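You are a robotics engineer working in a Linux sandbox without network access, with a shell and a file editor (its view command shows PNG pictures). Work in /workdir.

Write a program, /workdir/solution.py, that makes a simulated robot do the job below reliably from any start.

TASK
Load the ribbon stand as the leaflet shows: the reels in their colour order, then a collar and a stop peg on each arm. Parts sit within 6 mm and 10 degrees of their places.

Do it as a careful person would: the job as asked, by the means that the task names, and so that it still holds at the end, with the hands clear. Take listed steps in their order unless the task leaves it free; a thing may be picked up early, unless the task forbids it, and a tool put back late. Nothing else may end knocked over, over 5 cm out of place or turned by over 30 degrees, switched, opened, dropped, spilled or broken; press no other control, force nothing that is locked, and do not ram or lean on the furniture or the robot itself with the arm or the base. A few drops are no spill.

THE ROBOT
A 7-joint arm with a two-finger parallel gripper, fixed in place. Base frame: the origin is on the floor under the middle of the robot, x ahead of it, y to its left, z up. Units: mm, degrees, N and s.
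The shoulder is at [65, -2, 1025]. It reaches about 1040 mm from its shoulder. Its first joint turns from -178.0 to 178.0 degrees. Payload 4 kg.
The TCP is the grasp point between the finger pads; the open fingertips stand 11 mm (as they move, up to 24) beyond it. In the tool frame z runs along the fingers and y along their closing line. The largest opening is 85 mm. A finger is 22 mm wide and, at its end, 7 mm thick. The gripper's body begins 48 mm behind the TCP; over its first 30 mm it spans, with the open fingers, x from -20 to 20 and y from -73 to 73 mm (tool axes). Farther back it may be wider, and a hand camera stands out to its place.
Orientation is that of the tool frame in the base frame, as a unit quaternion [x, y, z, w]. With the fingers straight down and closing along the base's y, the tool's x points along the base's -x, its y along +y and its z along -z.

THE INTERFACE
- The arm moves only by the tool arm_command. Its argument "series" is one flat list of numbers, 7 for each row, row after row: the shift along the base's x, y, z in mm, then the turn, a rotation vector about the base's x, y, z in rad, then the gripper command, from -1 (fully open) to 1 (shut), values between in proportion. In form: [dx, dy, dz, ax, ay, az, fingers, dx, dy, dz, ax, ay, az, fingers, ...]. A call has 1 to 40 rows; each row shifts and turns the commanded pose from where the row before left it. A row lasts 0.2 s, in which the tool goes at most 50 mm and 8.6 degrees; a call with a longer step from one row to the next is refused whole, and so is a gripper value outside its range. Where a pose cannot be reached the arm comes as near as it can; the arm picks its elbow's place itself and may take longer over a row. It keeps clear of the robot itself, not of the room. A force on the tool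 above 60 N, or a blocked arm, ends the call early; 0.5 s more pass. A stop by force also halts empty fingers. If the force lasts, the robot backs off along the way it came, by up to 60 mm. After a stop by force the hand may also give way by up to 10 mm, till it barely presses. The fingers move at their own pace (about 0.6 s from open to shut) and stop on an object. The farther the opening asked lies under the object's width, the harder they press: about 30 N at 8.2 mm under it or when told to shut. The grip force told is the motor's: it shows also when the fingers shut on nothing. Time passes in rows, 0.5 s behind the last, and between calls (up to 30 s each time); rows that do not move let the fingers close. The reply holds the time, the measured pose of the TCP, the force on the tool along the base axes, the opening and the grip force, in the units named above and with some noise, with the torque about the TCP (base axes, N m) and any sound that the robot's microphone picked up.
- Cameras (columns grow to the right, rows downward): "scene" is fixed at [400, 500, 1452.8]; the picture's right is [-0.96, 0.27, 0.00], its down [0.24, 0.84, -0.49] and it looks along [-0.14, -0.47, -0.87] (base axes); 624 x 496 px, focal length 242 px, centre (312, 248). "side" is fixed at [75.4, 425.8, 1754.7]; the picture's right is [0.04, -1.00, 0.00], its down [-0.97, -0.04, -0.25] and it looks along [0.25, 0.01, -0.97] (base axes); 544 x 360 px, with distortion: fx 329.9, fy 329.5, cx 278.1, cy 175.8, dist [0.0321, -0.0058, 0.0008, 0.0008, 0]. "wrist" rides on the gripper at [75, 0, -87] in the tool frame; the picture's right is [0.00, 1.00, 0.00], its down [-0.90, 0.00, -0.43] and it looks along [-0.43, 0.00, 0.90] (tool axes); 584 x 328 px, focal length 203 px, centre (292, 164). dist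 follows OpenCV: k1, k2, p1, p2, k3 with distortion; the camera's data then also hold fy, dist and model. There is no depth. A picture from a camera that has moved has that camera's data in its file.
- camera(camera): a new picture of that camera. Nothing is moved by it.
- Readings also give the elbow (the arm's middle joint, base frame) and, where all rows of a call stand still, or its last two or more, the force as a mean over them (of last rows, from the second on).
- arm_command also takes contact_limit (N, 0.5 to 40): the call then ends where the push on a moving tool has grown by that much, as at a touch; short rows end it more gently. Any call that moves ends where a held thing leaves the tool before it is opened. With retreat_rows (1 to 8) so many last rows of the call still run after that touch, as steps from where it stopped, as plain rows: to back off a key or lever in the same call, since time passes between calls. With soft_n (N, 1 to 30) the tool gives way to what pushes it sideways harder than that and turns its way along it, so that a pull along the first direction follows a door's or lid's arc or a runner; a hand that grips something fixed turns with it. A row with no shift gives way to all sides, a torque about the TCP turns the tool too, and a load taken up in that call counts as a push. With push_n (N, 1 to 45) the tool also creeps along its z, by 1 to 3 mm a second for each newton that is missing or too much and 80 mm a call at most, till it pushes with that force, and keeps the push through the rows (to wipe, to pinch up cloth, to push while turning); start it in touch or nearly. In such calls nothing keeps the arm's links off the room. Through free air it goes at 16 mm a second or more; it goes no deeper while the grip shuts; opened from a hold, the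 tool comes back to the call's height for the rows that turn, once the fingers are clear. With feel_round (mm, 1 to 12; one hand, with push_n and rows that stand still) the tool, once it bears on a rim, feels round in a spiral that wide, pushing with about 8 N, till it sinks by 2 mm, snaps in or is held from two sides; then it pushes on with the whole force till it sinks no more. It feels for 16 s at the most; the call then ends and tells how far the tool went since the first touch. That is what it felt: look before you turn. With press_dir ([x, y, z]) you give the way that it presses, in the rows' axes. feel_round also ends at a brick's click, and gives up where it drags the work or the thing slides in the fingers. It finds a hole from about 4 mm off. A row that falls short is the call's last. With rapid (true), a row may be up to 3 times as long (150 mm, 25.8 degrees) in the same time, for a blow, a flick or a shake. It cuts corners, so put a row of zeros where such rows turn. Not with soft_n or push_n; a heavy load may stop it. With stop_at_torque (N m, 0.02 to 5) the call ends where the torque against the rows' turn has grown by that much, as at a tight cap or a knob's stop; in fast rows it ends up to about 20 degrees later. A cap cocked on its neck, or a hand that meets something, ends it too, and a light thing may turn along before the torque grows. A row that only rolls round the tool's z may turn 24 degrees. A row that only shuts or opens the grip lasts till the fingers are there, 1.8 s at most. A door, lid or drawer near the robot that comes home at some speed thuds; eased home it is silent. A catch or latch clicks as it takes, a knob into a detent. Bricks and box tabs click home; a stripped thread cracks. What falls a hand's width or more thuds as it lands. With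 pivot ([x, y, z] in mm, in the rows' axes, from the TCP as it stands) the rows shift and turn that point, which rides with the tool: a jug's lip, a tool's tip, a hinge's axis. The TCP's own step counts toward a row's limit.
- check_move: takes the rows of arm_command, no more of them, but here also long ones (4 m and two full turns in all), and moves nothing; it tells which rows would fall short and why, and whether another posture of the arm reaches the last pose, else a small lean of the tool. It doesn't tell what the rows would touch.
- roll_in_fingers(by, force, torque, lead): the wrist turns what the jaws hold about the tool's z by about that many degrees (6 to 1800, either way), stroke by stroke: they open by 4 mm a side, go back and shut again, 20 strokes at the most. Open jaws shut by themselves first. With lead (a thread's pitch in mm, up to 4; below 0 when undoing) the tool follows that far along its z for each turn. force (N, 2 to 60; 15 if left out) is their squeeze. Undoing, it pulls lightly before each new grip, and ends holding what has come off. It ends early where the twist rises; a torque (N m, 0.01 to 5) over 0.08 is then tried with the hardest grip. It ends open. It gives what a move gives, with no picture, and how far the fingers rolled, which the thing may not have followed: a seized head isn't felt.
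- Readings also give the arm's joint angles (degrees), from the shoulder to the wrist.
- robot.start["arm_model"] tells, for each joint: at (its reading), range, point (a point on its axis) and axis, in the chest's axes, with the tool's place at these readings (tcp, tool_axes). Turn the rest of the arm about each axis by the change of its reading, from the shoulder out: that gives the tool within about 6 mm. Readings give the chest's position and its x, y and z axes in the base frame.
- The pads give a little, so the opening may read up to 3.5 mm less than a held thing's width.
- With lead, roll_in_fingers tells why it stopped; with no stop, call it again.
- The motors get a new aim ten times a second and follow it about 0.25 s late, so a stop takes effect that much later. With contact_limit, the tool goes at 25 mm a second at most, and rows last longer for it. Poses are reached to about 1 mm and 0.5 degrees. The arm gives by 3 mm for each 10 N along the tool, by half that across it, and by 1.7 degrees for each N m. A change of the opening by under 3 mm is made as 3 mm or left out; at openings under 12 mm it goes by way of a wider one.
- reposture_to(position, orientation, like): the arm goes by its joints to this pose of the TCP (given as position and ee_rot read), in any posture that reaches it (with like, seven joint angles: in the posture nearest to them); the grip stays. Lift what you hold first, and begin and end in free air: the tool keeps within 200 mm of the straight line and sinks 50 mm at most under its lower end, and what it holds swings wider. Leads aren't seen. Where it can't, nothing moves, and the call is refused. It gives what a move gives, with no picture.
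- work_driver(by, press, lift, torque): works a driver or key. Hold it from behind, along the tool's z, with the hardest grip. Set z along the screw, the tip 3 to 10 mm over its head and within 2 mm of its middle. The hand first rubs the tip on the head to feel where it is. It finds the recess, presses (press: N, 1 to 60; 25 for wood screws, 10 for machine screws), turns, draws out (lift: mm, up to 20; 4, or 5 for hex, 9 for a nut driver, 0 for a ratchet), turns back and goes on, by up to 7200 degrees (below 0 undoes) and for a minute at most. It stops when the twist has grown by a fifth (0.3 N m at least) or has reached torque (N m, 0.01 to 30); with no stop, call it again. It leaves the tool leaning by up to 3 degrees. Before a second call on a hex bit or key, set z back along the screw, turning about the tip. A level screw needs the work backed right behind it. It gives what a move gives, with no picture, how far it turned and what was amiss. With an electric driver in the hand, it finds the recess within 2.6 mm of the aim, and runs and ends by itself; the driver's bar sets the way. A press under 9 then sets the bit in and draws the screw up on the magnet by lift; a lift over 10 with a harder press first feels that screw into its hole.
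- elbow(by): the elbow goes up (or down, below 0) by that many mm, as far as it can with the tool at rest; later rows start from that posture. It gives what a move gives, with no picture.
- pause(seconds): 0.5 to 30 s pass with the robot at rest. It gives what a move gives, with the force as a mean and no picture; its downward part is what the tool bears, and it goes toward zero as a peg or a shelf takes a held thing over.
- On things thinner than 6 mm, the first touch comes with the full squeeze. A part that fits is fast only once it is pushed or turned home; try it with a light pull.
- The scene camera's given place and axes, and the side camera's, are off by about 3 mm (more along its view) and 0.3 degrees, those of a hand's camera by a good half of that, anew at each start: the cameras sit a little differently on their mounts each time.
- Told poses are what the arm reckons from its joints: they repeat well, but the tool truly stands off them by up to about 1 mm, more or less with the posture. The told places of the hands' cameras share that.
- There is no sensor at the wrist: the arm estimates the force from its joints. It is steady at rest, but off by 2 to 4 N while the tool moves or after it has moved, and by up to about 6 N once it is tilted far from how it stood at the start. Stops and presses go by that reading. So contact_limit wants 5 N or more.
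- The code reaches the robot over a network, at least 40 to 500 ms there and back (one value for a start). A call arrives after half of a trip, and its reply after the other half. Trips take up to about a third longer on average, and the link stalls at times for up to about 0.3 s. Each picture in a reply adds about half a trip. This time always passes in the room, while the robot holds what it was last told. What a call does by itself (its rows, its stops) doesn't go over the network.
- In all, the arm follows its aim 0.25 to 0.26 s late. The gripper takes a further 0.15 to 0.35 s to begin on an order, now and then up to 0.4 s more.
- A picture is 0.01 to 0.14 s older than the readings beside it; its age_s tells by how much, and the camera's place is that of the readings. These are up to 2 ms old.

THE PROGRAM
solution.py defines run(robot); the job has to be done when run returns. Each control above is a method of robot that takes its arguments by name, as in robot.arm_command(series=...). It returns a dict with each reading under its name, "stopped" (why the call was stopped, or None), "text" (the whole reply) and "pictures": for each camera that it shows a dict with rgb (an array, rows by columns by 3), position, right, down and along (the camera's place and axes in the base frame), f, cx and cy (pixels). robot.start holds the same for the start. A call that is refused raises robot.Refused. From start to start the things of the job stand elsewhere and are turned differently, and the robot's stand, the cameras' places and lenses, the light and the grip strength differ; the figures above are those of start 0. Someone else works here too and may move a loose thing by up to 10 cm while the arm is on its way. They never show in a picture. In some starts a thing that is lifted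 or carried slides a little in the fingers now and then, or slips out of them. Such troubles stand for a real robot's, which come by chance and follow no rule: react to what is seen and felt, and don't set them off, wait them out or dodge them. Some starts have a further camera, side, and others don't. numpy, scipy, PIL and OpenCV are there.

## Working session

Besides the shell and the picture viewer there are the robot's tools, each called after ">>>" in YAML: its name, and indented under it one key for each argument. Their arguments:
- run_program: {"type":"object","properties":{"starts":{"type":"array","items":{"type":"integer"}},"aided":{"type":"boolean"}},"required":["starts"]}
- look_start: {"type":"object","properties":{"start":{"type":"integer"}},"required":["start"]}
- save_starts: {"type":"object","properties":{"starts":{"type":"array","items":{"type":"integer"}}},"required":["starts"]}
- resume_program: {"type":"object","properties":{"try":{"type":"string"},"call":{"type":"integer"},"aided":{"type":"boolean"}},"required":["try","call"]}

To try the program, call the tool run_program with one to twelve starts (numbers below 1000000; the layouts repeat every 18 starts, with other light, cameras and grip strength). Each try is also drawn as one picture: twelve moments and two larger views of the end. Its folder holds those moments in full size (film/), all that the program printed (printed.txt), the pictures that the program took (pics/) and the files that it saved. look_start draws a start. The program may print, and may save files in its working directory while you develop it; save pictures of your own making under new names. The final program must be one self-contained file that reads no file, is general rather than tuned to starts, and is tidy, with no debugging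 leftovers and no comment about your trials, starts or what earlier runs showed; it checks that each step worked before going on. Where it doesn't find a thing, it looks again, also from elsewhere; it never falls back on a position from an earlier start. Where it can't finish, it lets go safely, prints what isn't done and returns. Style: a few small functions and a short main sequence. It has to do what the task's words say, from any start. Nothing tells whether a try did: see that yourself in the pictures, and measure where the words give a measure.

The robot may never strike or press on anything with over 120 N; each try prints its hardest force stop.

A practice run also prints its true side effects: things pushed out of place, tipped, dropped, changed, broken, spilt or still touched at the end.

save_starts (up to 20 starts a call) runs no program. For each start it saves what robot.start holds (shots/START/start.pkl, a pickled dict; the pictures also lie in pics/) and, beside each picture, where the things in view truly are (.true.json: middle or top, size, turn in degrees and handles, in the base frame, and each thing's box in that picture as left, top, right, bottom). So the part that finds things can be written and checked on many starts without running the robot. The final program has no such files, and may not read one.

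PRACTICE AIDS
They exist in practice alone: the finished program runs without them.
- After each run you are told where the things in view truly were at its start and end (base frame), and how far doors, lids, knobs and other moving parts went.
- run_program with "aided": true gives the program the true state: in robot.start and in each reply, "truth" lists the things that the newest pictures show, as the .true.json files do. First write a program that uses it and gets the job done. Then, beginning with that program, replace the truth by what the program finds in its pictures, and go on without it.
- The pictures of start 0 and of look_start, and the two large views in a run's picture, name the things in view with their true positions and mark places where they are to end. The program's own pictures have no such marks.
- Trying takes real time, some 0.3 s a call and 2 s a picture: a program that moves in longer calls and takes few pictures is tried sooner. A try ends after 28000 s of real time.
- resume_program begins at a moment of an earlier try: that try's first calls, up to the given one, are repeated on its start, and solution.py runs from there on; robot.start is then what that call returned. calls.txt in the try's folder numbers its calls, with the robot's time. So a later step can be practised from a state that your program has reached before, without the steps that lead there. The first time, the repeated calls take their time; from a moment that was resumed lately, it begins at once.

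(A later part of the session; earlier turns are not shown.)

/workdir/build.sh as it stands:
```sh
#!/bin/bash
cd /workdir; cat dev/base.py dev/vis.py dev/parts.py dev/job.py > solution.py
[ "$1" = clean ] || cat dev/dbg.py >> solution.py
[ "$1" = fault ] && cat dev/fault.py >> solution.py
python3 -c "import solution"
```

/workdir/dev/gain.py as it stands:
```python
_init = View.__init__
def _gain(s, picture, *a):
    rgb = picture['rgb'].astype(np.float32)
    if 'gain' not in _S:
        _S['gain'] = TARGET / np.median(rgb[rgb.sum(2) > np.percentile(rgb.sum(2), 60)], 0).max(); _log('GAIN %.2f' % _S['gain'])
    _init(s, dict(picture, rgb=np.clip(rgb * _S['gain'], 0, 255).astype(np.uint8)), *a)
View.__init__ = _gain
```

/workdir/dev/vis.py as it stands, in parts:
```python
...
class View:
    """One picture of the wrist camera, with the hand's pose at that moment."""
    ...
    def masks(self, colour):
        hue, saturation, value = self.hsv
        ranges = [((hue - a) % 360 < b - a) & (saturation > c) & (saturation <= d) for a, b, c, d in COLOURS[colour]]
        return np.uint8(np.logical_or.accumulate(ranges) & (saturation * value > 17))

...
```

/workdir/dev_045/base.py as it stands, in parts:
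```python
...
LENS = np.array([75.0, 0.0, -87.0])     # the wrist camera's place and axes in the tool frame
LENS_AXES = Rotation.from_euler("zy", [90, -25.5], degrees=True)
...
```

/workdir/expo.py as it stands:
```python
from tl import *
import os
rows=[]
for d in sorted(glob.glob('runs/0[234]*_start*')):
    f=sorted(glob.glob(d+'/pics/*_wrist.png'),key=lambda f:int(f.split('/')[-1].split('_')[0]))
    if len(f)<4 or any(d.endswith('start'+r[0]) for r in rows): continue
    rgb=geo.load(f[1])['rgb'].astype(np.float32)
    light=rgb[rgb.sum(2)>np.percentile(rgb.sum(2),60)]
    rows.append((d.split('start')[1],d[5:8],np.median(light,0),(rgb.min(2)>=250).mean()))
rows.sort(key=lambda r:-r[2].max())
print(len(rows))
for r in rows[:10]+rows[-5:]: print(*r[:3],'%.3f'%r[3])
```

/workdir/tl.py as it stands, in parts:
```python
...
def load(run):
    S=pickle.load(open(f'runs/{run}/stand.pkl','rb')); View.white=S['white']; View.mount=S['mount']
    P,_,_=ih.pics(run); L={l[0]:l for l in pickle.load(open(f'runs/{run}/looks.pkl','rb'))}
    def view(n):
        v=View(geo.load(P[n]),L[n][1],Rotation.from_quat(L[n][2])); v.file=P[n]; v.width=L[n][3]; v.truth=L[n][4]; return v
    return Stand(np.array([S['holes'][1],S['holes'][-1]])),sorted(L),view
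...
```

```bash
cd /workdir && cat > t62.py <<'E'
from tl import *
fs=sorted(glob.glob('runs/051_start1002/pics/*_wrist.png'))[1:]
ims=[]
for k,f in enumerate(fs[:2]):
    c=geo.load(f); c['rgb']=np.clip(c['rgb']*1.5,0,255).astype(np.uint8)
    R=Rotation.from_matrix(np.transpose([c[k] for k in ('right','down','along')]))*LENS_AXES.inv()
    v=View(c,c['position']-R.apply(LENS),R); print(View.white)
    m=v.masks('collar')
    ims.append(np.hstack([c['rgb'][...,::-1],np.dstack([m[0],m[1],v.masks('brown')[0]])*255]))
cv2.imwrite('v/a.png',np.vstack(ims))
E
python3 t62.py; cat hl.py | head -40
```

```text
[0.97 1.   1.  ]
[0.97 1.   1.  ]
from tl import *
MODE=[0]
_init=View.__init__
def init(self,picture,position,rotation):
    _init(self,picture,position,rotation)
    if MODE[0]:
        raw=picture['rgb']; r,g,b=cv2.split(self.rgb)
        if MODE[0]>1: g=np.where(raw[...,1]>250,np.maximum(g,np.minimum(b/0.8,b+MODE[0]*(g-b))),g)
        r=np.where(raw[...,0]>250,np.maximum(r,g+0.17*(g-b)),r)
        self.rgb=cv2.merge([r,g,b]).astype(np.float32)
        self.hsv=cv2.split(cv2.cvtColor(cv2.GaussianBlur(self.rgb,(0,0),0.7),cv2.COLOR_RGB2HSV))
View.__init__=init
def view(f,gain):
    c=geo.load(f); c['rgb']=np.clip(c['rgb']*gain,0,255).astype(np.uint8)
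    R=Rotation.from_matrix(np.transpose([c[k] for k in ('right','down','along')]))*LENS_AXES.inv()
    return View(c,c['position']-R.apply(LENS),R)
def level_of(f):
    rgb=geo.load(f)['rgb'].astype(np.float32); return np.median(rgb[rgb.sum(2)>np.percentile(rgb.sum(2),60)],0).max()
if __name__=='__main__':
  runs=sorted(glob.glob('runs/045_*')+glob.glob('runs/036_*'))
  for target in (0,200,215,230,245):
    out=[]
    for MODE[0] in (0,1.4,1.7,2,2.5):
        ok=bad=0
        for d in runs:
            F=sorted(glob.glob(d+'/pics/*_wrist.png'))[1:3]; st=truth(int(d.split('start')[1]))[1]
            gain=target/level_of(F[0]) if target else 1; View.white=None
            for f in F:
                e=spot_rod(view(f,gain))
                if e is not None:
                    good=np.linalg.norm(e.mean(0)-st.at(0,0,110))<25; ok+=good; bad+=not good
        out.append(f'{ok}/{bad}')
    print(target,out,2*len(runs))
```

View /workdir/v/a.png

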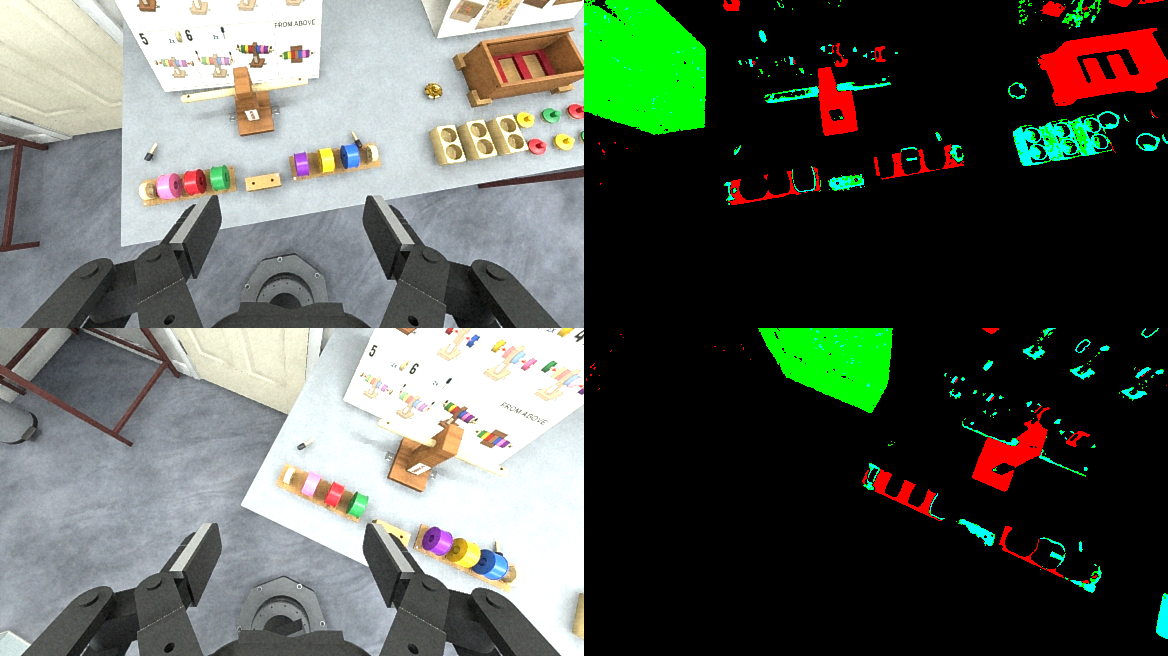

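```bash
cd /workdir && sed -i "s#runs/0\[234\]\*_start\*#runs/0[0-9]*_start*#" expo.py && cat >> expo.py <<'E'
L=np.array([r[2].max() for r in rows]); print(np.percentile(L,[0,5,25,50,75,95,100]))
E
python3 expo.py; ./build.sh && echo "TARGET = 85" >> solution.py && cat dev/gain.py >> solution.py && python3 -c "import solution"
```

```text
152
613012 045 [206. 199. 191.] 0.052
17 020 [205. 200. 201.] 0.083
7 018 [198. 190. 184.] 0.000
91 029 [192. 188. 193.] 0.050
38 009 [191. 181. 171.] 0.000
112 031 [191. 181. 175.] 0.000
75 025 [189. 186. 177.] 0.004
117 031 [187. 188. 181.] 0.001
67 024 [185. 185. 185.] 0.004
58 022 [184. 175. 169.] 0.000
116 031 [124. 122. 116.] 0.000
104 030 [122. 119. 119.] 0.000
72 025 [121. 121. 120.] 0.000
57 022 [119. 114. 107.] 0.000
64 024 [115. 117. 114.] 0.000
[117.   130.65 144.   154.   167.   186.35 206.  ]
```

```bash
cd /workdir && sed -i 's/^TARGET = 85/TARGET = 100/' solution.py && grep -n "^TARGET" solution.py
```

```text
1133:TARGET = 100
```

>>> run_program:
  starts: [1004,1005,1006]
  aided: true

```text
start 1004: the program ran to its end; ended at 854 s after 463 calls; force stops 0; side effects: none; picture: runs/052_start1004/film.png
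truly, at the start (base frame, mm): narrow ribbon reel middle [226.0, 429.0, 763.0], turned 130.0 degrees; narrow ribbon reel middle [443.0, 212.0, 763.0], turned 130.0 degrees; narrow ribbon reel middle [267.0, 387.0, 763.0], turned 130.0 degrees; narrow ribbon reel middle [484.0, 171.0, 763.0], turned 130.0 degrees; narrow ribbon reel middle [185.0, 470.0, 763.0], turned 130.0 degrees; narrow ribbon reel middle [402.0, 253.0, 763.0], turned 130.0 degrees; wooden collar middle [144.0, 511.0, 754.0], turned -49.0 degrees; stop peg middle [309.0, 254.0, 737.0], turned -180.0 degrees; wooden collar middle [525.0, 130.0, 754.0], turned -49.0 degrees; stop peg middle [425.0, 124.0, 737.0], turned -58.0 degrees
truly, at the end (base frame, mm): narrow ribbon reel middle [431.0, 457.0, 838.0], turned 45.0 degrees; narrow ribbon reel middle [413.0, 475.0, 838.0], turned 45.0 degrees; narrow ribbon reel middle [394.0, 494.0, 838.0], turned -135.0 degrees; narrow ribbon reel middle [471.0, 417.0, 838.0], turned 45.0 degrees; narrow ribbon reel middle [489.0, 399.0, 838.0], turned 45.0 degrees; narrow ribbon reel middle [508.0, 380.0, 838.0], turned 45.0 degrees; wooden collar middle [380.0, 508.0, 838.0], turned 45.0 degrees; stop peg middle [368.0, 520.0, 844.0], turned 31.0 degrees; wooden collar middle [522.0, 366.0, 838.0], turned 45.0 degrees; stop peg middle [535.0, 354.0, 844.0], turned -146.0 degrees
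truly, parts that move: light switch rocker turns from -7 (shut) to 7 (open) degrees: 7 at the start, 7 to 7 on the way, 7 at the end

start 1005: the program ran to its end; ended at 798 s after 467 calls; force stops 0; side effects: ribbon collar l on the floor; picture: runs/052_start1005/film.png
truly, at the start (base frame, mm): narrow ribbon reel middle [297.0, 499.0, 763.0], turned 130.0 degrees; narrow ribbon reel middle [513.0, 283.0, 763.0], turned 130.0 degrees; narrow ribbon reel middle [338.0, 458.0, 763.0], turned 130.0 degrees; narrow ribbon reel middle [554.0, 242.0, 763.0], turned 130.0 degrees; narrow ribbon reel middle [256.0, 540.0, 763.0], turned 130.0 degrees; narrow ribbon reel middle [472.0, 324.0, 763.0], turned 130.0 degrees; wooden collar middle [215.0, 581.0, 754.0], turned -49.0 degrees; stop peg middle [367.0, 535.0, 737.0], turned -49.0 degrees; wooden collar middle [595.0, 201.0, 754.0], turned -49.0 degrees; stop peg middle [240.0, 652.0, 737.0], turned 71.0 degrees
truly, at the end (base frame, mm): narrow ribbon reel middle [502.0, 527.0, 838.0], turned 45.0 degrees; narrow ribbon reel middle [484.0, 546.0, 838.0], turned 45.0 degrees; narrow ribbon reel middle [465.0, 565.0, 838.0], turned 46.0 degrees; narrow ribbon reel middle [542.0, 488.0, 838.0], turned 45.0 degrees; narrow ribbon reel middle [560.0, 469.0, 838.0], turned 45.0 degrees; narrow ribbon reel middle [579.0, 451.0, 838.0], turned -135.0 degrees; wooden collar middle [341.0, 1218.0, 20.0], turned -109.0 degrees; stop peg middle [367.0, 535.0, 737.0], turned -49.0 degrees; wooden collar middle [593.0, 437.0, 838.0], turned 45.0 degrees; stop peg middle [240.0, 652.0, 737.0], turned 71.0 degrees
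truly, parts that move: light switch rocker turns from -7 (shut) to 7 (open) degrees: 7 at the start, 7 to 7 on the way, 7 at the end
Stopped: no collar in sight
Not done: collar on the left arm
Not done: peg on the right arm
Not done: peg on the left arm

start 1006: the program ran to its end; ended at 871 s after 405 calls; force stops 0; side effects: none; picture: runs/052_start1006/film.png
truly, at the start (base frame, mm): narrow ribbon reel middle [332.0, 464.0, 763.0], turned 130.0 degrees; narrow ribbon reel middle [549.0, 247.0, 763.0], turned 130.0 degrees; narrow ribbon reel middle [373.0, 423.0, 763.0], turned 130.0 degrees; narrow ribbon reel middle [590.0, 206.0, 763.0], turned 130.0 degrees; narrow ribbon reel middle [291.0, 505.0, 763.0], turned 130.0 degrees; narrow ribbon reel middle [508.0, 288.0, 763.0], turned 130.0 degrees; wooden collar middle [250.0, 546.0, 754.0], turned -49.0 degrees; stop peg middle [466.0, 390.0, 737.0], turned 26.0 degrees; wooden collar middle [631.0, 165.0, 754.0], turned -49.0 degrees; stop peg middle [444.0, 247.0, 737.0], turned 65.0 degrees
truly, at the end (base frame, mm): narrow ribbon reel middle [537.0, 492.0, 838.0], turned 45.0 degrees; narrow ribbon reel middle [519.0, 511.0, 838.0], turned 45.0 degrees; narrow ribbon reel middle [501.0, 529.0, 838.0], turned 45.0 degrees; narrow ribbon reel middle [577.0, 453.0, 838.0], turned 45.0 degrees; narrow ribbon reel middle [595.0, 434.0, 838.0], turned 45.0 degrees; narrow ribbon reel middle [614.0, 416.0, 838.0], turned 45.0 degrees; wooden collar middle [487.0, 543.0, 838.0], turned 45.0 degrees; stop peg middle [474.0, 556.0, 844.0], turned 101.0 degrees; wooden collar middle [628.0, 402.0, 838.0], turned 45.0 degrees; stop peg middle [641.0, 389.0, 844.0],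 turned 147.0 degrees
truly, parts that move: light switch rocker turns from -7 (shut) to 7 (open) degrees: 7 at the start, 7 to 7 on the way, 7 at the end
```

```bash
cd /workdir && grep -v "   picture" runs/052_start1005/log.txt | awk '/spot collar/{f=1} f' | cut -c1-210 | head -70; grep -c RETRY runs/052_*/log.txt
```

```text
[262 460s]   spot collar eye 474 [ 271.1 -166.7   22. ] ax 142/0 m0.27 err [ 2.1 -1.3 -1. ] | [-269.  -163.3   22. ] ax 141/0 m0.41 err [-0.6  2.  -1. ]
[265 466s]   spot collar eye 270 [-268.7 -164.7   22. ] ax 135/0 m0.21 err [-0.3  0.6 -1. ]
[267 470s]   spot collar eye 190 [-268.2 -165.1   22. ] ax 135/0 m0.34 err [ 0.2  0.2 -1. ]
[267 470s]   close_in (array([-274.2, -165.1,   29. ]), array([135.,   0., 180.]))
[269 475s]     guarded: short by [-0.4  0.2 -0.7]
[271 478s]   picked collar [-6.7  0.   6.6] [-1.  0. -0.] w 39.2
[271 478s]   carry to [-194.7   -1.7  116.4] z [ -0.4  25.9 -96.6] x [-100.    -0.1    0.4]
[276 487s]   in hand collar [-7.1  0.   5.8] pitch -1.9 was [-6.7  0.   6.6] true (array([-5.7,  0.5,  5.3]), 90) w 39.2
[278 491s]     guarded: short by [-2.1  0.1  0.2]
[278 491s]   release at [-106.    -1.4  116. ] [1.8, -1.4, -1.3]
[281 494s] OVERLOOK 0
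[285 502s]   rings [] 1
[285 502s]   on_rod ('collar', -1, 93) True
[285 502s] OVERLOOK 0
[288 505s]   rings [] 1
[288 505s]   on_rod ('collar', 1, 93) False
[289 507s]   spot collar eye 473 [ 270.6 -165.8   22. ] ax 138/0 m0.21 err [ 1.5 -0.5 -1. ]
[292 514s]   spot collar eye 270 [ 268.8 -165.3   22. ] ax 135/0 m0.18 err [-0.2  0.1 -1. ]
[294 518s]   spot collar eye 190 [ 268.3 -165.3   22. ] ax 135/0 m0.29 err [-0.7  0.1 -1. ]
[294 518s]   close_in (array([ 274.3, -165.2,   29. ]), array([ -45.4,    0. , -180. ]))
[296 523s]     guarded: short by [ 0.4 -0.2 -0.8]
[298 525s]   picked collar [-6.4  0.   7.1] [ 1. -0.  0.] w 39.2
[298 525s]   carry to [194.4  -1.8 116.9] z [  0.5  25.9 -96.6] x [100.   -0.1   0.5]
[301 530s]     arm_command STOP stopped in row 10: the held thing left the tool  [0.8, -0.6, -0.9] w 21.6
[301 532s] RETRY stopped in row 10: the held thing left the tool; the commanded pose is now the measured on at [194.1 -15.9  62.6] w 21.6
[302 533s]   release at [194.3 -15.9  62.7] [0.7, -1.0, -0.9]
[305 536s] OVERLOOK 1
[309 545s]    NEW PLACE wooden collar [ 630.3  374.2 -711. ] -109.0 90
[309 545s]   rings [] 0
[309 545s]   on_rod ('collar', 1, 93) False
[310 548s]   spot collar eye 473 
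[310 548s] RETRY no collar in sight at [-170.1 -231.2  359.1] w 66.1
[311 549s]   release at [-170.1 -231.2  359.1] [-0.1, -1.0, -1.6]
[313 551s] OVERLOOK 2
[316 557s]   rings [] 0
[316 557s]   on_rod ('collar', 1, 93) False
[317 559s]   spot collar eye 474 
[317 559s] RETRY no collar in sight at [ 169.9 -230.6  359.3] w 66.1
[318 561s]   release at [ 169.9 -230.6  359.3] [1.8, -0.2, -1.8]
[320 563s] OVERLOOK 3
[323 566s]   rings [] 0
[323 566s]   on_rod ('collar', 1, 93) False
[324 569s]   spot collar eye 474 
[324 569s] RETRY no collar in sight at [  -0.1 -150.8  359.3] w 66.1
[325 570s]   release at [  -0.1 -150.9  359.3] [0.2, -1.0, -2.9]
[327 572s] OVERLOOK 4
[330 576s]   rings [] 0
[330 576s]   on_rod ('collar', 1, 93) False
[331 579s]   spot collar eye 473 
[331 579s] RETRY no collar in sight at [-280.  -131.3  359.2] w 66.1
[332 581s]   release at [-280.1 -131.3  359.2] [0.4, 1.3, -1.5]
[334 583s] OVERLOOK 5
[337 589s]   rings [] 0
[337 589s]   on_rod ('collar', 1, 93) False
[338 591s]   spot collar eye 474 
[338 591s] RETRY no collar in sight at [ 280.  -131.1  359.6] w 66.1
[339 593s]   release at [ 280.1 -131.   359.6] [2.0, -1.3, -1.5]
[341 595s] OVERLOOK 6
[344 600s]   rings [] 0
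[344 600s]   on_rod ('collar', 1, 93) False
[345 603s]   spot collar eye 474 
[345 603s] RETRY no collar in sight at [-200.2  -11.4  359.6] w 66.1
[346 606s]   release at [-200.2  -11.3  359.6] [2.3, 0.7, 0.2]
[348 608s] OVERLOOK 7
[351 612s]   rings [] 0
[351 612s]   on_rod ('collar', 1, 93) False
[352 615s]   spot collar eye 474 
[352 615s] RETRY no collar in sight at [200.2 -11.4 359.7] w 66.1
[353 617s]   release at [200.2 -11.4 359.7] [1.0, -0.9, -0.7]
[355 620s] OVERLOOK 8
runs/052_start1004/log.txt:3
runs/052_start1005/log.txt:26
runs/052_start1006/log.txt:1
```

```bash
cd /workdir && cat > t63.py <<'E'
import glob,re
for f in sorted(glob.glob('runs/*/log.txt')):
    if int(f[5:8])<12: continue
    L=open(f).read().split('\n'); kind=None; carry=''
    for i,l in enumerate(L):
        m=re.search(r'picked (\w+)',l)
        if m: kind=m.group(1)
        if 'carry to' in l: carry=l[l.find('z ['):].split('x')[0]
        if 'RETRY' in l and ('left the tool' in l or 'slipped' in l) and kind!='peg':
            at=l[l.rfind(' at '):]
            new=[x[x.find('NEW PLACE')+10:] for x in L[i:i+14] if 'NEW PLACE' in x]
            print(f[5:-8],kind,at,re.sub(' +',' ',carry),new[:1])
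E
python3 t63.py | cut -c1-200
```

```text
014_start4 purple  at [ -99.3 -109.9  117.8] w 1.7  ['narrow ribbon reel [ -41.2 -109.5   13. ] -46.0 0']
017_start2 collar  at [-67.2 -86.8  55.4] w 0.0  []
017_start4 pink  at [-194.5   -3.6  117.4] w 0.0  ['narrow ribbon reel [-324.5  253.3   29.3] 18.0 90']
019_start31 pink  at [-194.   -14.3  118.8] w 0.0  ['narrow ribbon reel [-208.1  -65.8   28.4] 70.0 90']
019_start32 purple  at [-194.6 -110.2  116.2] w 13.3  ['narrow ribbon reel [-172.   -93.6   28. ] -135.0 90']
022_start50 blue  at [-192.3  -23.5  116.5] w 27.5 z [ -0.4 25.9 -96.6]  ['narrow ribbon reel [-192.7   50.    27.9] 46.0 90']
022_start52 pink  at [ 194.4 -109.5  118.4] w 19.9 z [ -0.6 25.9 -96.6]  ['narrow ribbon reel [ 197.4 -109.3   27.5] -135.0 90']
022_start52 collar  at [-259.9 -153.1  118.9] w 28.3 z [ -0.6 25.9 -96.6]  ['stop peg [185.4 -91.6   5.5] -164.0 90']
022_start54 yellow  at [193.   -2.1 117.3] w 31.7 z [ -0.3 25.9 -96.6]  ['narrow ribbon reel [120.6  16.7  12.4] 121.0 180']
022_start54 green  at [ 195.1 -107.8  117.8] w 17.3 z [ 0. 25.9 -96.6]  ['narrow ribbon reel [133.2 -85.1  12.4] 152.0 180']
022_start56 blue  at [-221.5  -35.8  118.1] w 25.2 z [ 2.4 -0.1 -100. ]  ['narrow ribbon reel [-219.6  -50.6   28. ] 44.0 90']
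022_start56 blue  at [-156.8   -2.2  117.8] w 39.2 z [ 0.4 25.9 -96.6]  ['narrow ribbon reel [-155.8   25.1   28. ] -138.0 90']
022_start59 None  at [-211.7 -164.2  117.6] w 42.0  ['narrow ribbon reel [ -211.1 -1052.8  -701.6] -135.0 90']
023_start50 green  at [193.9 -13.4  63. ] w 47.2 z [ 0. 25.9 -96.6]  ['narrow ribbon reel [178.5 -60.8  27.9] -135.0 90']
023_start52 yellow  at [194.3  -1.2 117.1] w 50.9 z [ 0. 25.9 -96.6]  ['narrow ribbon reel [184.7 -65.8  27.7] 136.0 90']
023_start56 pink  at [-192.9   -1.1  117. ] w 50.0 z [ -0. 25.9 -96.6]  ['narrow ribbon reel [-160.9  -63.9   28.5] 130.0 90']
024_start65 yellow  at [194.8  -1.5 117. ] w 31.6 z [ 0.5 25.9 -96.6]  ['narrow ribbon reel [155.5  17.9  12.3] 154.0 180']
024_start69 pink  at [-192.6   -1.1  110.7] w 40.6 z [ 0.2 25.9 -96.6]  ['narrow ribbon reel [-171.4  -68.2   28.2] -135.0 90']
024_start70 blue  at [-155.8   -2.   116.2] w 2.8 z [ 0.2 25.9 -96.6]  ['narrow ribbon reel [-144.6   71.8   28. ] -127.0 90']
025_start70 yellow  at [195.5  -1.8 174.8] w 13.6 z [-25.9 25. -93.3]  ['narrow ribbon reel [309.5  16.6  11.8] -113.0 0']
025_start82 green  at [193.6 -44.8  63. ] w 47.4 z [ 0.2 42.3 -90.6]  ['narrow ribbon reel [193.1 -15.3  29.8] -134.0 90']
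026_start74 pink  at [-194.1   -1.4  117.6] w 2.4 z [ -0.1 25.9 -96.6]  ['narrow ribbon reel [-193.4   21.1   28.2] -136.0 90']
026_start74 yellow  at [179.9 -75.1 114.5] w 47.2 z [ 0. 0. -100.]  ['narrow ribbon reel [229.3 -88.1  12.2] 162.0 0']
026_start74 collar  at [-59.6 -82.5  32. ] w 0.0 z [ -0.4 25.9 -96.6]  ['stop peg [-45.7 -80.1   6.2] -162.0 90']
026_start80 pink  at [-194.5   -1.3  115. ] w 51.5 z [ 0.4 25.9 -96.6]  ['narrow ribbon reel [-200.3    6.4   27.6] 46.0 90']
026_start80 pink  at [-194.    -2.   116.8] w 49.6 z [ 0.1 25.9 -96.6]  ['narrow ribbon reel [-179.8    0.    27.6] 47.0 90']
026_start80 green  at [ 95.  -94.9 107. ] w 42.0 z [ -0. 25.9 -96.6]  ['narrow ribbon reel [ 152.  -102.    11.6] -26.0 0']
026_start81 purple  at [-193.5   -4.9   87.3] w 0.3 z [ 0.1 25.9 -96.6]  ['narrow ribbon reel [-188.4   13.6   27.7] -135.0 90']
027_start80 red  at [132.7  -4.7 126.9] w 46.5 z [ 0.1 25.9 -96.6]  ['narrow ribbon reel [185.1   0.2  11.5] -103.0 180']
028_start81 blue  at [-197.2  -81.9   65.1] w 45.5 z [ 25.7 25. -93.4]  ['narrow ribbon reel [-232.4  -44.4   11.8] -167.0 180']
028_start81 collar  at [-194.6  -94.5   62.4] w 0.0 z [ 0.4 25.9 -96.6]  ['wooden collar [-150.4  -89.7    5.8] -64.0 0']
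028_start81 collar  at [-194.   -42.1   60.6] w 13.2 z [ 0. 25.9 -96.6]  ['wooden collar [-139.   -33.1    5.8] 177.0 0']
029_start92 collar  at [-61.1 -80.   32.1] w 0.0 z [ -0.2 25.9 -96.6]  []
029_start95 green  at [191.3  -2.8 106.8] w 41.5 z [ -0.2 25.9 -96.6]  ['narrow ribbon reel [180.2  13.6  28.5] -135.0 90']
031_start121 yellow  at [197.6 -63.4  81.3] w 0.0 z [ -0.6 25.9 -96.6]  ['narrow ribbon reel [186.8 -65.7  28.3] -135.0 90']
049_start1016 pink  at [-193.6   -2.4  116.2] w 16.7 z [ -0.3 25.9 -96.6]  ['narrow ribbon reel [-263.8   21.5   11.6] -176.0 180']
049_start613012 purple  at [-197.8  -39.6   80. ] w 0.0 z [ -0.1 25.9 -96.6]  ['narrow ribbon reel [-186.6  -38.3   28.4] -134.0 90']
050_start1005 yellow  at [158.2  -3.1 116.2] w 48.4 z [ 0.1 25.9 -96.6]  ['narrow ribbon reel [162.3  23.5  28.3] -136.0 90']
050_start1005 yellow  at [195.6 -35.1 124.3] w 0.0 z [ 0.1 25.9 -96.6]  ['narrow ribbon reel [175.8   4.4  28.3] -163.0 90']
051_start1001 green  at [156.6  -0.3 110.4] w 42.9 z [ 0.6 25.9 -96.6]  ['narrow ribbon reel [121.7  14.2  11.9] 136.0 180']
052_start1004 yellow  at [194.4  -1.6 116.6] w 53.6 z [ 0.2 25.9 -96.6]  ['narrow ribbon reel [195.9  -1.   27.7] 46.0 90']
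052_start1005 purple  at [-196.1    5.4   80.8] w 0.0 z [ -0. 25.9 -96.6]  ['narrow ribbon reel [-199.8    6.5   28. ] -135.0 90']
052_start1005 purple  at [-201.4  -92.2   76.7] w 16.0 z [ -0.3 25.9 -96.6]  ['narrow ribbon reel [-199.1  -83.3   28. ] -133.0 90']
052_start1005 collar  at [194.1 -15.9  62.6] w 21.6 z [ 0.5 25.9 -96.6]  ['wooden collar [ 630.3  374.2 -711. ] -109.0 90']
```

```bash
cd /workdir && ./build.sh clean && wc -l solution.py && awk 'length>120' solution.py | wc -l && grep -n "print\|open(\|truth" solution.py; cp solution.py final_053.py; rm -rf dev_053; cp -r dev dev_053
```

```text
1011 solution.py
0
1009:        print("Stopped:", trouble)
1011:        print("Not done:", kind, "on the", "left" if side == LEFT else "right", "arm")
```

>>> run_program:
  starts: [520000,520001,520002,520003,520004,520005,520006,520007,520008,520009,520010,520011]

```text
start 520000: the program ran to its end; ended at 810 s after 404 calls; force stops 0; side effects: none; picture: runs/053_start520000/film.png
truly, at the start (base frame, mm): narrow ribbon reel middle [332.0, 464.0, 763.0], turned 130.0 degrees; narrow ribbon reel middle [549.0, 247.0, 763.0], turned 130.0 degrees; narrow ribbon reel middle [373.0, 423.0, 763.0], turned 130.0 degrees; narrow ribbon reel middle [590.0, 206.0, 763.0], turned 130.0 degrees; narrow ribbon reel middle [291.0, 505.0, 763.0], turned 130.0 degrees; narrow ribbon reel middle [508.0, 288.0, 763.0], turned 130.0 degrees; wooden collar middle [250.0, 546.0, 754.0], turned -49.0 degrees; stop peg middle [466.0, 390.0, 737.0], turned 26.0 degrees; wooden collar middle [631.0, 165.0, 754.0], turned -49.0 degrees; stop peg middle [444.0, 247.0, 737.0], turned 65.0 degrees
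truly, at the end (base frame, mm): narrow ribbon reel middle [537.0, 492.0, 838.0], turned 45.0 degrees; narrow ribbon reel middle [519.0, 511.0, 838.0], turned 45.0 degrees; narrow ribbon reel middle [501.0, 529.0, 838.0], turned 45.0 degrees; narrow ribbon reel middle [577.0, 453.0, 838.0], turned 45.0 degrees; narrow ribbon reel middle [595.0, 434.0, 838.0], turned 45.0 degrees; narrow ribbon reel middle [614.0, 416.0, 838.0], turned 45.0 degrees; wooden collar middle [486.0, 543.0, 838.0], turned 45.0 degrees; stop peg middle [474.0, 555.0, 844.0], turned 79.0 degrees; wooden collar middle [628.0, 402.0, 838.0], turned 45.0 degrees; stop peg middle [640.0, 389.0, 844.0], turned 169.0 degrees
truly, parts that move: light switch rocker turns from -7 (shut) to 7 (open) degrees: 7 at the start, 7 to 7 on the way, 7 at the end

start 520001: the program ran to its end; ended at 757 s after 395 calls; force stops 0; side effects: none; picture: runs/053_start520001/film.png
truly, at the start (base frame, mm): narrow ribbon reel middle [262.0, 464.0, 763.0], turned 130.0 degrees; narrow ribbon reel middle [478.0, 247.0, 763.0], turned 130.0 degrees; narrow ribbon reel middle [303.0, 423.0, 763.0], turned 130.0 degrees; narrow ribbon reel middle [519.0, 206.0, 763.0], turned 130.0 degrees; narrow ribbon reel middle [221.0, 505.0, 763.0], turned 130.0 degrees; narrow ribbon reel middle [437.0, 288.0, 763.0], turned 130.0 degrees; wooden collar middle [180.0, 546.0, 754.0], turned -49.0 degrees; stop peg middle [404.0, 393.0, 737.0], turned 33.0 degrees; wooden collar middle [560.0, 165.0, 754.0], turned -49.0 degrees; stop peg middle [420.0, 229.0, 737.0], turned -45.0 degrees
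truly, at the end (base frame, mm): narrow ribbon reel middle [467.0, 492.0, 838.0], turned 45.0 degrees; narrow ribbon reel middle [448.0, 510.0, 838.0], turned 45.0 degrees; narrow ribbon reel middle [430.0, 529.0, 838.0], turned 45.0 degrees; narrow ribbon reel middle [506.0, 452.0, 838.0], turned 45.0 degrees; narrow ribbon reel middle [525.0, 434.0, 838.0], turned 45.0 degrees; narrow ribbon reel middle [543.0, 416.0, 838.0], turned 45.0 degrees; wooden collar middle [416.0, 543.0, 838.0], turned 45.0 degrees; stop peg middle [403.0, 556.0, 844.0], turned 98.0 degrees; wooden collar middle [557.0, 402.0, 838.0], turned 45.0 degrees; stop peg middle [570.0, 389.0, 844.0], turned -170.0 degrees
truly, parts that move: light switch rocker turns from -7 (shut) to 7 (open) degrees: 7 at the start, 7 to 7 on the way, 7 at the end

start 520002: the program ran to its end; ended at 755 s after 406 calls; force stops 0; side effects: none; picture: runs/053_start520002/film.png
truly, at the start (base frame, mm): narrow ribbon reel middle [226.0, 499.0, 763.0], turned 130.0 degrees; narrow ribbon reel middle [443.0, 283.0, 763.0], turned 130.0 degrees; narrow ribbon reel middle [267.0, 458.0, 763.0], turned 130.0 degrees; narrow ribbon reel middle [484.0, 242.0, 763.0], turned 130.0 degrees; narrow ribbon reel middle [185.0, 540.0, 763.0], turned 130.0 degrees; narrow ribbon reel middle [402.0, 324.0, 763.0], turned 130.0 degrees; wooden collar middle [144.0, 581.0, 754.0], turned -49.0 degrees; stop peg middle [219.0, 417.0, 737.0], turned 17.0 degrees; wooden collar middle [525.0, 201.0, 754.0], turned -49.0 degrees; stop peg middle [582.0, 234.0, 737.0], turned 8.0 degrees
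truly, at the end (base frame, mm): narrow ribbon reel middle [431.0, 527.0, 838.0], turned 45.0 degrees; narrow ribbon reel middle [413.0, 546.0, 838.0], turned 45.0 degrees; narrow ribbon reel middle [395.0, 564.0, 838.0], turned 45.0 degrees; narrow ribbon reel middle [471.0, 488.0, 838.0], turned 45.0 degrees; narrow ribbon reel middle [489.0, 470.0, 838.0], turned 45.0 degrees; narrow ribbon reel middle [508.0, 451.0, 838.0], turned 45.0 degrees; wooden collar middle [380.0, 578.0, 838.0], turned 45.0 degrees; stop peg middle [368.0, 591.0, 844.0], turned 79.0 degrees; wooden collar middle [522.0, 437.0, 838.0], turned 45.0 degrees; stop peg middle [535.0, 425.0, 844.0], turned -177.0 degrees
truly, parts that move: light switch rocker turns from -7 (shut) to 7 (open) degrees: 7 at the start, 7 to 7 on the way, 7 at the end

start 520003: the program ran to its end; ended at 1067 s after 508 calls; force stops 0; side effects: none; picture: runs/053_start520003/film.png
truly, at the start (base frame, mm): narrow ribbon reel middle [368.0, 429.0, 763.0], turned 130.0 degrees; narrow ribbon reel middle [584.0, 212.0, 763.0], turned 130.0 degrees; narrow ribbon reel middle [409.0, 387.0, 763.0], turned 130.0 degrees; narrow ribbon reel middle [625.0, 171.0, 763.0], turned 130.0 degrees; narrow ribbon reel middle [327.0, 470.0, 763.0], turned 130.0 degrees; narrow ribbon reel middle [543.0, 253.0, 763.0], turned 130.0 degrees; wooden collar middle [286.0, 511.0, 754.0], turned -49.0 degrees; stop peg middle [479.0, 189.0, 737.0], turned 168.0 degrees; wooden collar middle [666.0, 130.0, 754.0], turned -49.0 degrees; stop peg middle [468.0, 469.0, 737.0], turned 11.0 degrees
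truly, at the end (base frame, mm): narrow ribbon reel middle [573.0, 457.0, 838.0], turned 45.0 degrees; narrow ribbon reel middle [554.0, 475.0, 838.0], turned 45.0 degrees; narrow ribbon reel middle [536.0, 494.0, 838.0], turned 45.0 degrees; narrow ribbon reel middle [612.0, 417.0, 838.0], turned 45.0 degrees; narrow ribbon reel middle [631.0, 399.0, 838.0], turned 45.0 degrees; narrow ribbon reel middle [649.0, 380.0, 838.0], turned 45.0 degrees; wooden collar middle [522.0, 508.0, 838.0], turned 45.0 degrees; stop peg middle [676.0, 353.0, 844.0], turned 146.0 degrees; wooden collar middle [663.0, 366.0, 838.0], turned 45.0 degrees; stop peg middle [509.0, 521.0, 844.0], turned 84.0 degrees
truly, parts that move: light switch rocker turns from -7 (shut) to 7 (open) degrees: 7 at the start, 7 to 7 on the way, 7 at the end

start 520004: the program ran to its end; ended at 935 s after 491 calls; force stops 0; side effects: none; picture: runs/053_start520004/film.png
truly, at the start (base frame, mm): narrow ribbon reel middle [262.0, 535.0, 763.0], turned 130.0 degrees; narrow ribbon reel middle [478.0, 318.0, 763.0], turned 130.0 degrees; narrow ribbon reel middle [303.0, 494.0, 763.0], turned 130.0 degrees; narrow ribbon reel middle [519.0, 277.0, 763.0], turned 130.0 degrees; narrow ribbon reel middle [221.0, 576.0, 763.0], turned 130.0 degrees; narrow ribbon reel middle [437.0, 359.0, 763.0], turned 130.0 degrees; wooden collar middle [180.0, 617.0, 754.0], turned -49.0 degrees; stop peg middle [467.0, 455.0, 737.0], turned -154.0 degrees; wooden collar middle [560.0, 236.0, 754.0], turned -49.0 degrees; stop peg middle [118.0, 567.0, 737.0], turned -79.0 degrees; waxed holder block middle [688.0, 94.0, 746.0], turned 43.0 degrees
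truly, at the end (base frame, mm): narrow ribbon reel middle [467.0, 563.0, 838.0], turned 45.0 degrees; narrow ribbon reel middle [448.0, 581.0, 838.0], turned 45.0 degrees; narrow ribbon reel middle [430.0, 600.0, 838.0], turned 45.0 degrees; narrow ribbon reel middle [506.0, 523.0, 838.0], turned 45.0 degrees; narrow ribbon reel middle [525.0, 505.0, 838.0], turned 45.0 degrees; narrow ribbon reel middle [543.0, 486.0, 838.0], turned 45.0 degrees; wooden collar middle [416.0, 614.0, 838.0], turned 45.0 degrees; stop peg middle [569.0, 460.0, 844.0], turned -123.0 degrees; wooden collar middle [557.0, 472.0, 838.0], turned 45.0 degrees; stop peg middle [403.0, 627.0, 844.0], turned 63.0 degrees
truly, parts that move: light switch rocker turns from -7 (shut) to 7 (open) degrees: 7 at the start, 7 to 7 on the way, 7 at the end

start 520005: the program ran to its end; ended at 912 s after 457 calls; force stops 0; side effects: none; picture: runs/053_start520005/film.png
truly, at the start (base frame, mm): narrow ribbon reel middle [262.0, 464.0, 763.0], turned 130.0 degrees; narrow ribbon reel middle [478.0, 247.0, 763.0], turned 130.0 degrees; narrow ribbon reel middle [303.0, 423.0, 763.0], turned 130.0 degrees; narrow ribbon reel middle [519.0, 206.0, 763.0], turned 130.0 degrees; narrow ribbon reel middle [221.0, 505.0, 763.0], turned 130.0 degrees; narrow ribbon reel middle [437.0, 288.0, 763.0], turned 130.0 degrees; wooden collar middle [180.0, 546.0, 754.0], turned -49.0 degrees; stop peg middle [384.0, 241.0, 737.0], turned 80.0 degrees; wooden collar middle [560.0, 165.0, 754.0], turned -49.0 degrees; stop peg middle [342.0, 523.0, 737.0], turned -179.0 degrees
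truly, at the end (base frame, mm): narrow ribbon reel middle [467.0, 492.0, 838.0], turned 45.0 degrees; narrow ribbon reel middle [448.0, 511.0, 838.0], turned 45.0 degrees; narrow ribbon reel middle [430.0, 529.0, 838.0], turned 45.0 degrees; narrow ribbon reel middle [506.0, 452.0, 838.0], turned 45.0 degrees; narrow ribbon reel middle [525.0, 434.0, 838.0], turned 45.0 degrees; narrow ribbon reel middle [543.0, 416.0, 838.0], turned 45.0 degrees; wooden collar middle [416.0, 543.0, 838.0], turned 45.0 degrees; stop peg middle [570.0, 389.0, 844.0], turned -144.0 degrees; wooden collar middle [557.0, 401.0, 838.0], turned 45.0 degrees; stop peg middle [403.0, 555.0, 844.0], turned -146.0 degrees
truly, parts that move: light switch rocker turns from -7 (shut) to 7 (open) degrees: 7 at the start, 7 to 7 on the way, 7 at the end

start 520006: the program ran to its end; ended at 811 s after 432 calls; force stops 0; side effects: none; picture: runs/053_start520006/film.png
truly, at the start (base frame, mm): narrow ribbon reel middle [368.0, 429.0, 763.0], turned 130.0 degrees; narrow ribbon reel middle [584.0, 212.0, 763.0], turned 130.0 degrees; narrow ribbon reel middle [409.0, 387.0, 763.0], turned 130.0 degrees; narrow ribbon reel middle [625.0, 171.0, 763.0], turned 130.0 degrees; narrow ribbon reel middle [327.0, 470.0, 763.0], turned 130.0 degrees; narrow ribbon reel middle [543.0, 253.0, 763.0], turned 130.0 degrees; wooden collar middle [286.0, 511.0, 754.0], turned -49.0 degrees; stop peg middle [414.0, 618.0, 737.0], turned -168.0 degrees; wooden collar middle [666.0, 130.0, 754.0], turned -49.0 degrees; stop peg middle [563.0, 95.0, 737.0], turned -80.0 degrees
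truly, at the end (base frame, mm): narrow ribbon reel middle [573.0, 457.0, 838.0], turned 45.0 degrees; narrow ribbon reel middle [554.0, 475.0, 838.0], turned 45.0 degrees; narrow ribbon reel middle [536.0, 494.0, 838.0], turned 45.0 degrees; narrow ribbon reel middle [612.0, 417.0, 838.0], turned 45.0 degrees; narrow ribbon reel middle [631.0, 399.0, 838.0], turned 45.0 degrees; narrow ribbon reel middle [649.0, 381.0, 838.0], turned 45.0 degrees; wooden collar middle [522.0, 508.0, 838.0], turned 45.0 degrees; stop peg middle [509.0, 521.0, 844.0], turned 79.0 degrees; wooden collar middle [663.0, 366.0, 838.0], turned 45.0 degrees; stop peg middle [676.0, 354.0, 844.0], turned 169.0 degrees
truly, parts that move: light switch rocker turns from -7 (shut) to 7 (open) degrees: 7 at the start, 7 to 7 on the way, 7 at the end

start 520007: the program ran to its end; ended at 900 s after 436 calls; force stops 0; side effects: none; picture: runs/053_start520007/film.png
truly, at the start (base frame, mm): narrow ribbon reel middle [297.0, 429.0, 763.0], turned 130.0 degrees; narrow ribbon reel middle [513.0, 212.0, 763.0], turned 130.0 degrees; narrow ribbon reel middle [338.0, 387.0, 763.0], turned 130.0 degrees; narrow ribbon reel middle [554.0, 171.0, 763.0], turned 130.0 degrees; narrow ribbon reel middle [256.0, 470.0, 763.0], turned 130.0 degrees; narrow ribbon reel middle [472.0, 253.0, 763.0], turned 130.0 degrees; wooden collar middle [215.0, 511.0, 754.0], turned -49.0 degrees; stop peg middle [256.0, 373.0, 737.0], turned -36.0 degrees; wooden collar middle [595.0, 130.0, 754.0], turned -49.0 degrees; stop peg middle [738.0, 183.0, 737.0], turned 58.0 degrees
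truly, at the end (base frame, mm): narrow ribbon reel middle [502.0, 457.0, 838.0], turned 45.0 degrees; narrow ribbon reel middle [483.0, 475.0, 838.0], turned 45.0 degrees; narrow ribbon reel middle [465.0, 494.0, 838.0], turned 45.0 degrees; narrow ribbon reel middle [542.0, 417.0, 838.0], turned 45.0 degrees; narrow ribbon reel middle [560.0, 399.0, 838.0], turned 45.0 degrees; narrow ribbon reel middle [578.0, 380.0, 838.0], turned 45.0 degrees; wooden collar middle [451.0, 508.0, 838.0], turned 45.0 degrees; stop peg middle [438.0, 520.0, 844.0], turned 79.0 degrees; wooden collar middle [593.0, 366.0, 838.0], turned 45.0 degrees; stop peg middle [605.0, 354.0, 844.0], turned -146.0 degrees

start 520008: the program ran to its end; ended at 1061 s after 513 calls; force stops 0; side effects: none; picture: runs/053_start520008/film.png
truly, at the start (base frame, mm): narrow ribbon reel middle [191.0, 393.0, 763.0], turned 130.0 degrees; narrow ribbon reel middle [407.0, 177.0, 763.0], turned 130.0 degrees; narrow ribbon reel middle [232.0, 352.0, 763.0], turned 130.0 degrees; narrow ribbon reel middle [448.0, 136.0, 763.0], turned 130.0 degrees; narrow ribbon reel middle [150.0, 434.0, 763.0], turned 130.0 degrees; narrow ribbon reel middle [366.0, 218.0, 763.0], turned 130.0 degrees; wooden collar middle [109.0, 475.0, 754.0], turned -49.0 degrees; stop peg middle [355.0, 290.0, 737.0], turned -32.0 degrees; wooden collar middle [489.0, 95.0, 754.0], turned -49.0 degrees; stop peg middle [304.0, 461.0, 737.0], turned 134.0 degrees
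truly, at the end (base frame, mm): narrow ribbon reel middle [396.0, 421.0, 838.0], turned 45.0 degrees; narrow ribbon reel middle [378.0, 440.0, 838.0], turned 45.0 degrees; narrow ribbon reel middle [359.0, 458.0, 838.0], turned 45.0 degrees; narrow ribbon reel middle [436.0, 382.0, 838.0], turned 45.0 degrees; narrow ribbon reel middle [454.0, 364.0, 838.0], turned 45.0 degrees; narrow ribbon reel middle [472.0, 345.0, 838.0], turned -135.0 degrees; wooden collar middle [345.0, 472.0, 838.0], turned 45.0 degrees; stop peg middle [500.0, 318.0, 844.0], turned 79.0 degrees; wooden collar middle [487.0, 331.0, 838.0], turned 45.0 degrees; stop peg middle [333.0, 485.0, 844.0], turned -146.0 degrees
truly, parts that move: light switch rocker turns from -7 (shut) to 7 (open) degrees: 7 at the start, 7 to 7 on the way, 7 at the end

start 520009: the program ran to its end; ended at 858 s after 449 calls; force stops 0; side effects: none; picture: runs/053_start520009/film.png
truly, at the start (base frame, mm): narrow ribbon reel middle [368.0, 429.0, 763.0], turned 130.0 degrees; narrow ribbon reel middle [584.0, 212.0, 763.0], turned 130.0 degrees; narrow ribbon reel middle [409.0, 387.0, 763.0], turned 130.0 degrees; narrow ribbon reel middle [625.0, 171.0, 763.0], turned 130.0 degrees; narrow ribbon reel middle [327.0, 470.0, 763.0], turned 130.0 degrees; narrow ribbon reel middle [543.0, 253.0, 763.0], turned 130.0 degrees; wooden collar middle [286.0, 511.0, 754.0], turned -45.0 degrees; stop peg middle [503.0, 173.0, 737.0], turned -92.0 degrees; wooden collar middle [666.0, 130.0, 754.0], turned -49.0 degrees; stop peg middle [280.0, 612.0, 737.0], turned 82.0 degrees
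truly, at the end (base frame, mm): narrow ribbon reel middle [573.0, 457.0, 838.0], turned 45.0 degrees; narrow ribbon reel middle [554.0, 475.0, 838.0], turned 45.0 degrees; narrow ribbon reel middle [536.0, 494.0, 838.0], turned 45.0 degrees; narrow ribbon reel middle [612.0, 417.0, 838.0], turned 45.0 degrees; narrow ribbon reel middle [631.0, 399.0, 838.0], turned 45.0 degrees; narrow ribbon reel middle [649.0, 380.0, 838.0], turned 45.0 degrees; wooden collar middle [522.0, 508.0, 838.0], turned 45.0 degrees; stop peg middle [676.0, 354.0, 844.0], turned 169.0 degrees; wooden collar middle [663.0, 366.0, 838.0], turned 45.0 degrees; stop peg middle [509.0, 521.0, 844.0], turned 169.0 degrees
truly, parts that move: light switch rocker turns from -7 (shut) to 7 (open) degrees: 7 at the start, 7 to 7 on the way, 7 at the end

start 520010: the program ran to its end; ended at 924 s after 486 calls; force stops 0; side effects: none; picture: runs/053_start520010/film.png
truly, at the start (base frame, mm): narrow ribbon reel middle [262.0, 322.0, 763.0], turned 130.0 degrees; narrow ribbon reel middle [478.0, 106.0, 763.0], turned 130.0 degrees; narrow ribbon reel middle [303.0, 281.0, 763.0], turned 130.0 degrees; narrow ribbon reel middle [519.0, 65.0, 763.0], turned 130.0 degrees; narrow ribbon reel middle [221.0, 363.0, 763.0], turned 130.0 degrees; narrow ribbon reel middle [437.0, 147.0, 763.0], turned 130.0 degrees; wooden collar middle [180.0, 404.0, 754.0], turned -49.0 degrees; stop peg middle [382.0, 275.0, 737.0], turned 85.0 degrees; wooden collar middle [560.0, 24.0, 754.0], turned -49.0 degrees; stop peg middle [498.0, -34.0, 737.0], turned -159.0 degrees
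truly, at the end (base frame, mm): narrow ribbon reel middle [467.0, 351.0, 838.0], turned 45.0 degrees; narrow ribbon reel middle [448.0, 369.0, 838.0], turned 45.0 degrees; narrow ribbon reel middle [430.0, 388.0, 838.0], turned 45.0 degrees; narrow ribbon reel middle [506.0, 311.0, 838.0], turned 45.0 degrees; narrow ribbon reel middle [525.0, 293.0, 838.0], turned 45.0 degrees; narrow ribbon reel middle [543.0, 274.0, 838.0], turned 45.0 degrees; wooden collar middle [416.0, 402.0, 838.0], turned 45.0 degrees; stop peg middle [403.0, 414.0, 844.0], turned 12.0 degrees; wooden collar middle [557.0, 260.0, 838.0], turned 45.0 degrees; stop peg middle [570.0, 248.0, 844.0], turned 180.0 degrees
truly, parts that move: light switch rocker turns from -7 (shut) to 7 (open) degrees: 7 at the start, 7 to 7 on the way, 7 at the end

start 520011: the program ran to its end; ended at 1266 s after 623 calls; force stops 0; side effects: none; picture: runs/053_start520011/film.png
truly, at the start (base frame, mm): narrow ribbon reel middle [297.0, 499.0, 763.0], turned 130.0 degrees; narrow ribbon reel middle [513.0, 283.0, 763.0], turned 130.0 degrees; narrow ribbon reel middle [338.0, 458.0, 763.0], turned 130.0 degrees; narrow ribbon reel middle [554.0, 242.0, 763.0], turned 130.0 degrees; narrow ribbon reel middle [256.0, 540.0, 763.0], turned 130.0 degrees; narrow ribbon reel middle [472.0, 324.0, 763.0], turned 130.0 degrees; wooden collar middle [215.0, 581.0, 754.0], turned -49.0 degrees; stop peg middle [380.0, 568.0, 737.0], turned 108.0 degrees; wooden collar middle [595.0, 201.0, 754.0], turned -49.0 degrees; stop peg middle [197.0, 488.0, 737.0], turned -152.0 degrees
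truly, at the end (base frame, mm): narrow ribbon reel middle [502.0, 527.0, 838.0], turned 45.0 degrees; narrow ribbon reel middle [484.0, 546.0, 838.0], turned 45.0 degrees; narrow ribbon reel middle [465.0, 564.0, 838.0], turned -135.0 degrees; narrow ribbon reel middle [542.0, 488.0, 838.0], turned 45.0 degrees; narrow ribbon reel middle [560.0, 469.0, 838.0], turned 45.0 degrees; narrow ribbon reel middle [578.0, 451.0, 838.0], turned 45.0 degrees; wooden collar middle [451.0, 578.0, 838.0], turned 45.0 degrees; stop peg middle [605.0, 424.0, 844.0], turned 2.0 degrees; wooden collar middle [593.0, 437.0, 838.0], turned 45.0 degrees; stop peg middle [439.0, 590.0, 844.0], turned 56.0 degrees
truly, parts that move: light switch rocker turns from -7 (shut) to 7 (open) degrees: 7 at the start, 7 to 7 on the way, 7 at the end
```

```bash
cd /workdir && cat retries.py; python3 retries.py 053; cat runs/053_*/printed.txt | head; ls runs/053_start520011/film | tail -4; python3 - <<'E'
import glob,cv2,numpy as np
ims=[]
for d in sorted(glob.glob('runs/053_*')):
    f=sorted(glob.glob(d+'/pics/*_wrist.png'),key=lambda f:int(f.split('/')[-1].split('_')[0]))[-1]
    im=cv2.resize(cv2.imread(f)[0:110,192:392],None,fx=2,fy=2,interpolation=cv2.INTER_CUBIC); cv2.putText(im,d[-6:],(4,16),0,0.55,(0,255,255)); ims.append(im)
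cv2.imwrite('v/a.png',np.vstack([np.hstack(ims[i:i+3]) for i in range(0,12,3)]))
E
```

```text
import glob,sys
for d in sorted(glob.glob(f'runs/{sys.argv[1]}*')):
    L=[l.split() for l in open(d+'/calls.txt')]
    L=[l for l in L if l and l[0].isdigit()]
    k=[l[-1] for l in L]+['camera']
    out=[]
    for i,x in enumerate(k):
        if x=='pause' and k[i+1]!='camera':
            back=next(j for j in range(i,-1,-1) if k[j]=='camera'); fwd=next(j for j in range(i,len(k)) if k[j]=='camera')
            out.append(f'{L[i][0]}({i-back},{fwd-i})')
    print(d.split('start')[1],len(L),' '.join(out[:12]), '|', open(d+'/printed.txt').read()[:30].strip())
520000 404 303(6,14) | 
520001 395 293(7,14) | 
520002 406 342(6,19) | 
520003 508 174(9,9) 314(6,16) 357(13,6) 379(3,6) 405(7,13) | 
520004 491 294(7,15) 322(2,6) 348(6,18) 431(6,14) | 
520005 457 291(6,15) 368(5,7) 396(7,15) | 
520006 432 290(7,15) 370(6,15) | 
520007 436 295(6,14) 375(7,14) | 
520008 513 183(9,9) 322(5,8) 349(6,15) 430(7,7) 456(6,14) | 
520009 449 304(6,18) 386(7,17) | 
520010 486 361(6,19) 400(6,7) 427(7,13) | 
520011 623 210(9,7) 323(6,15) 363(11,6) 390(7,18) 431(9,6) 456(6,16) 495(9,6) 566(6,15) | 
08_777s.png
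09_913s.png
10_1132s.png
11_1266s.png
```

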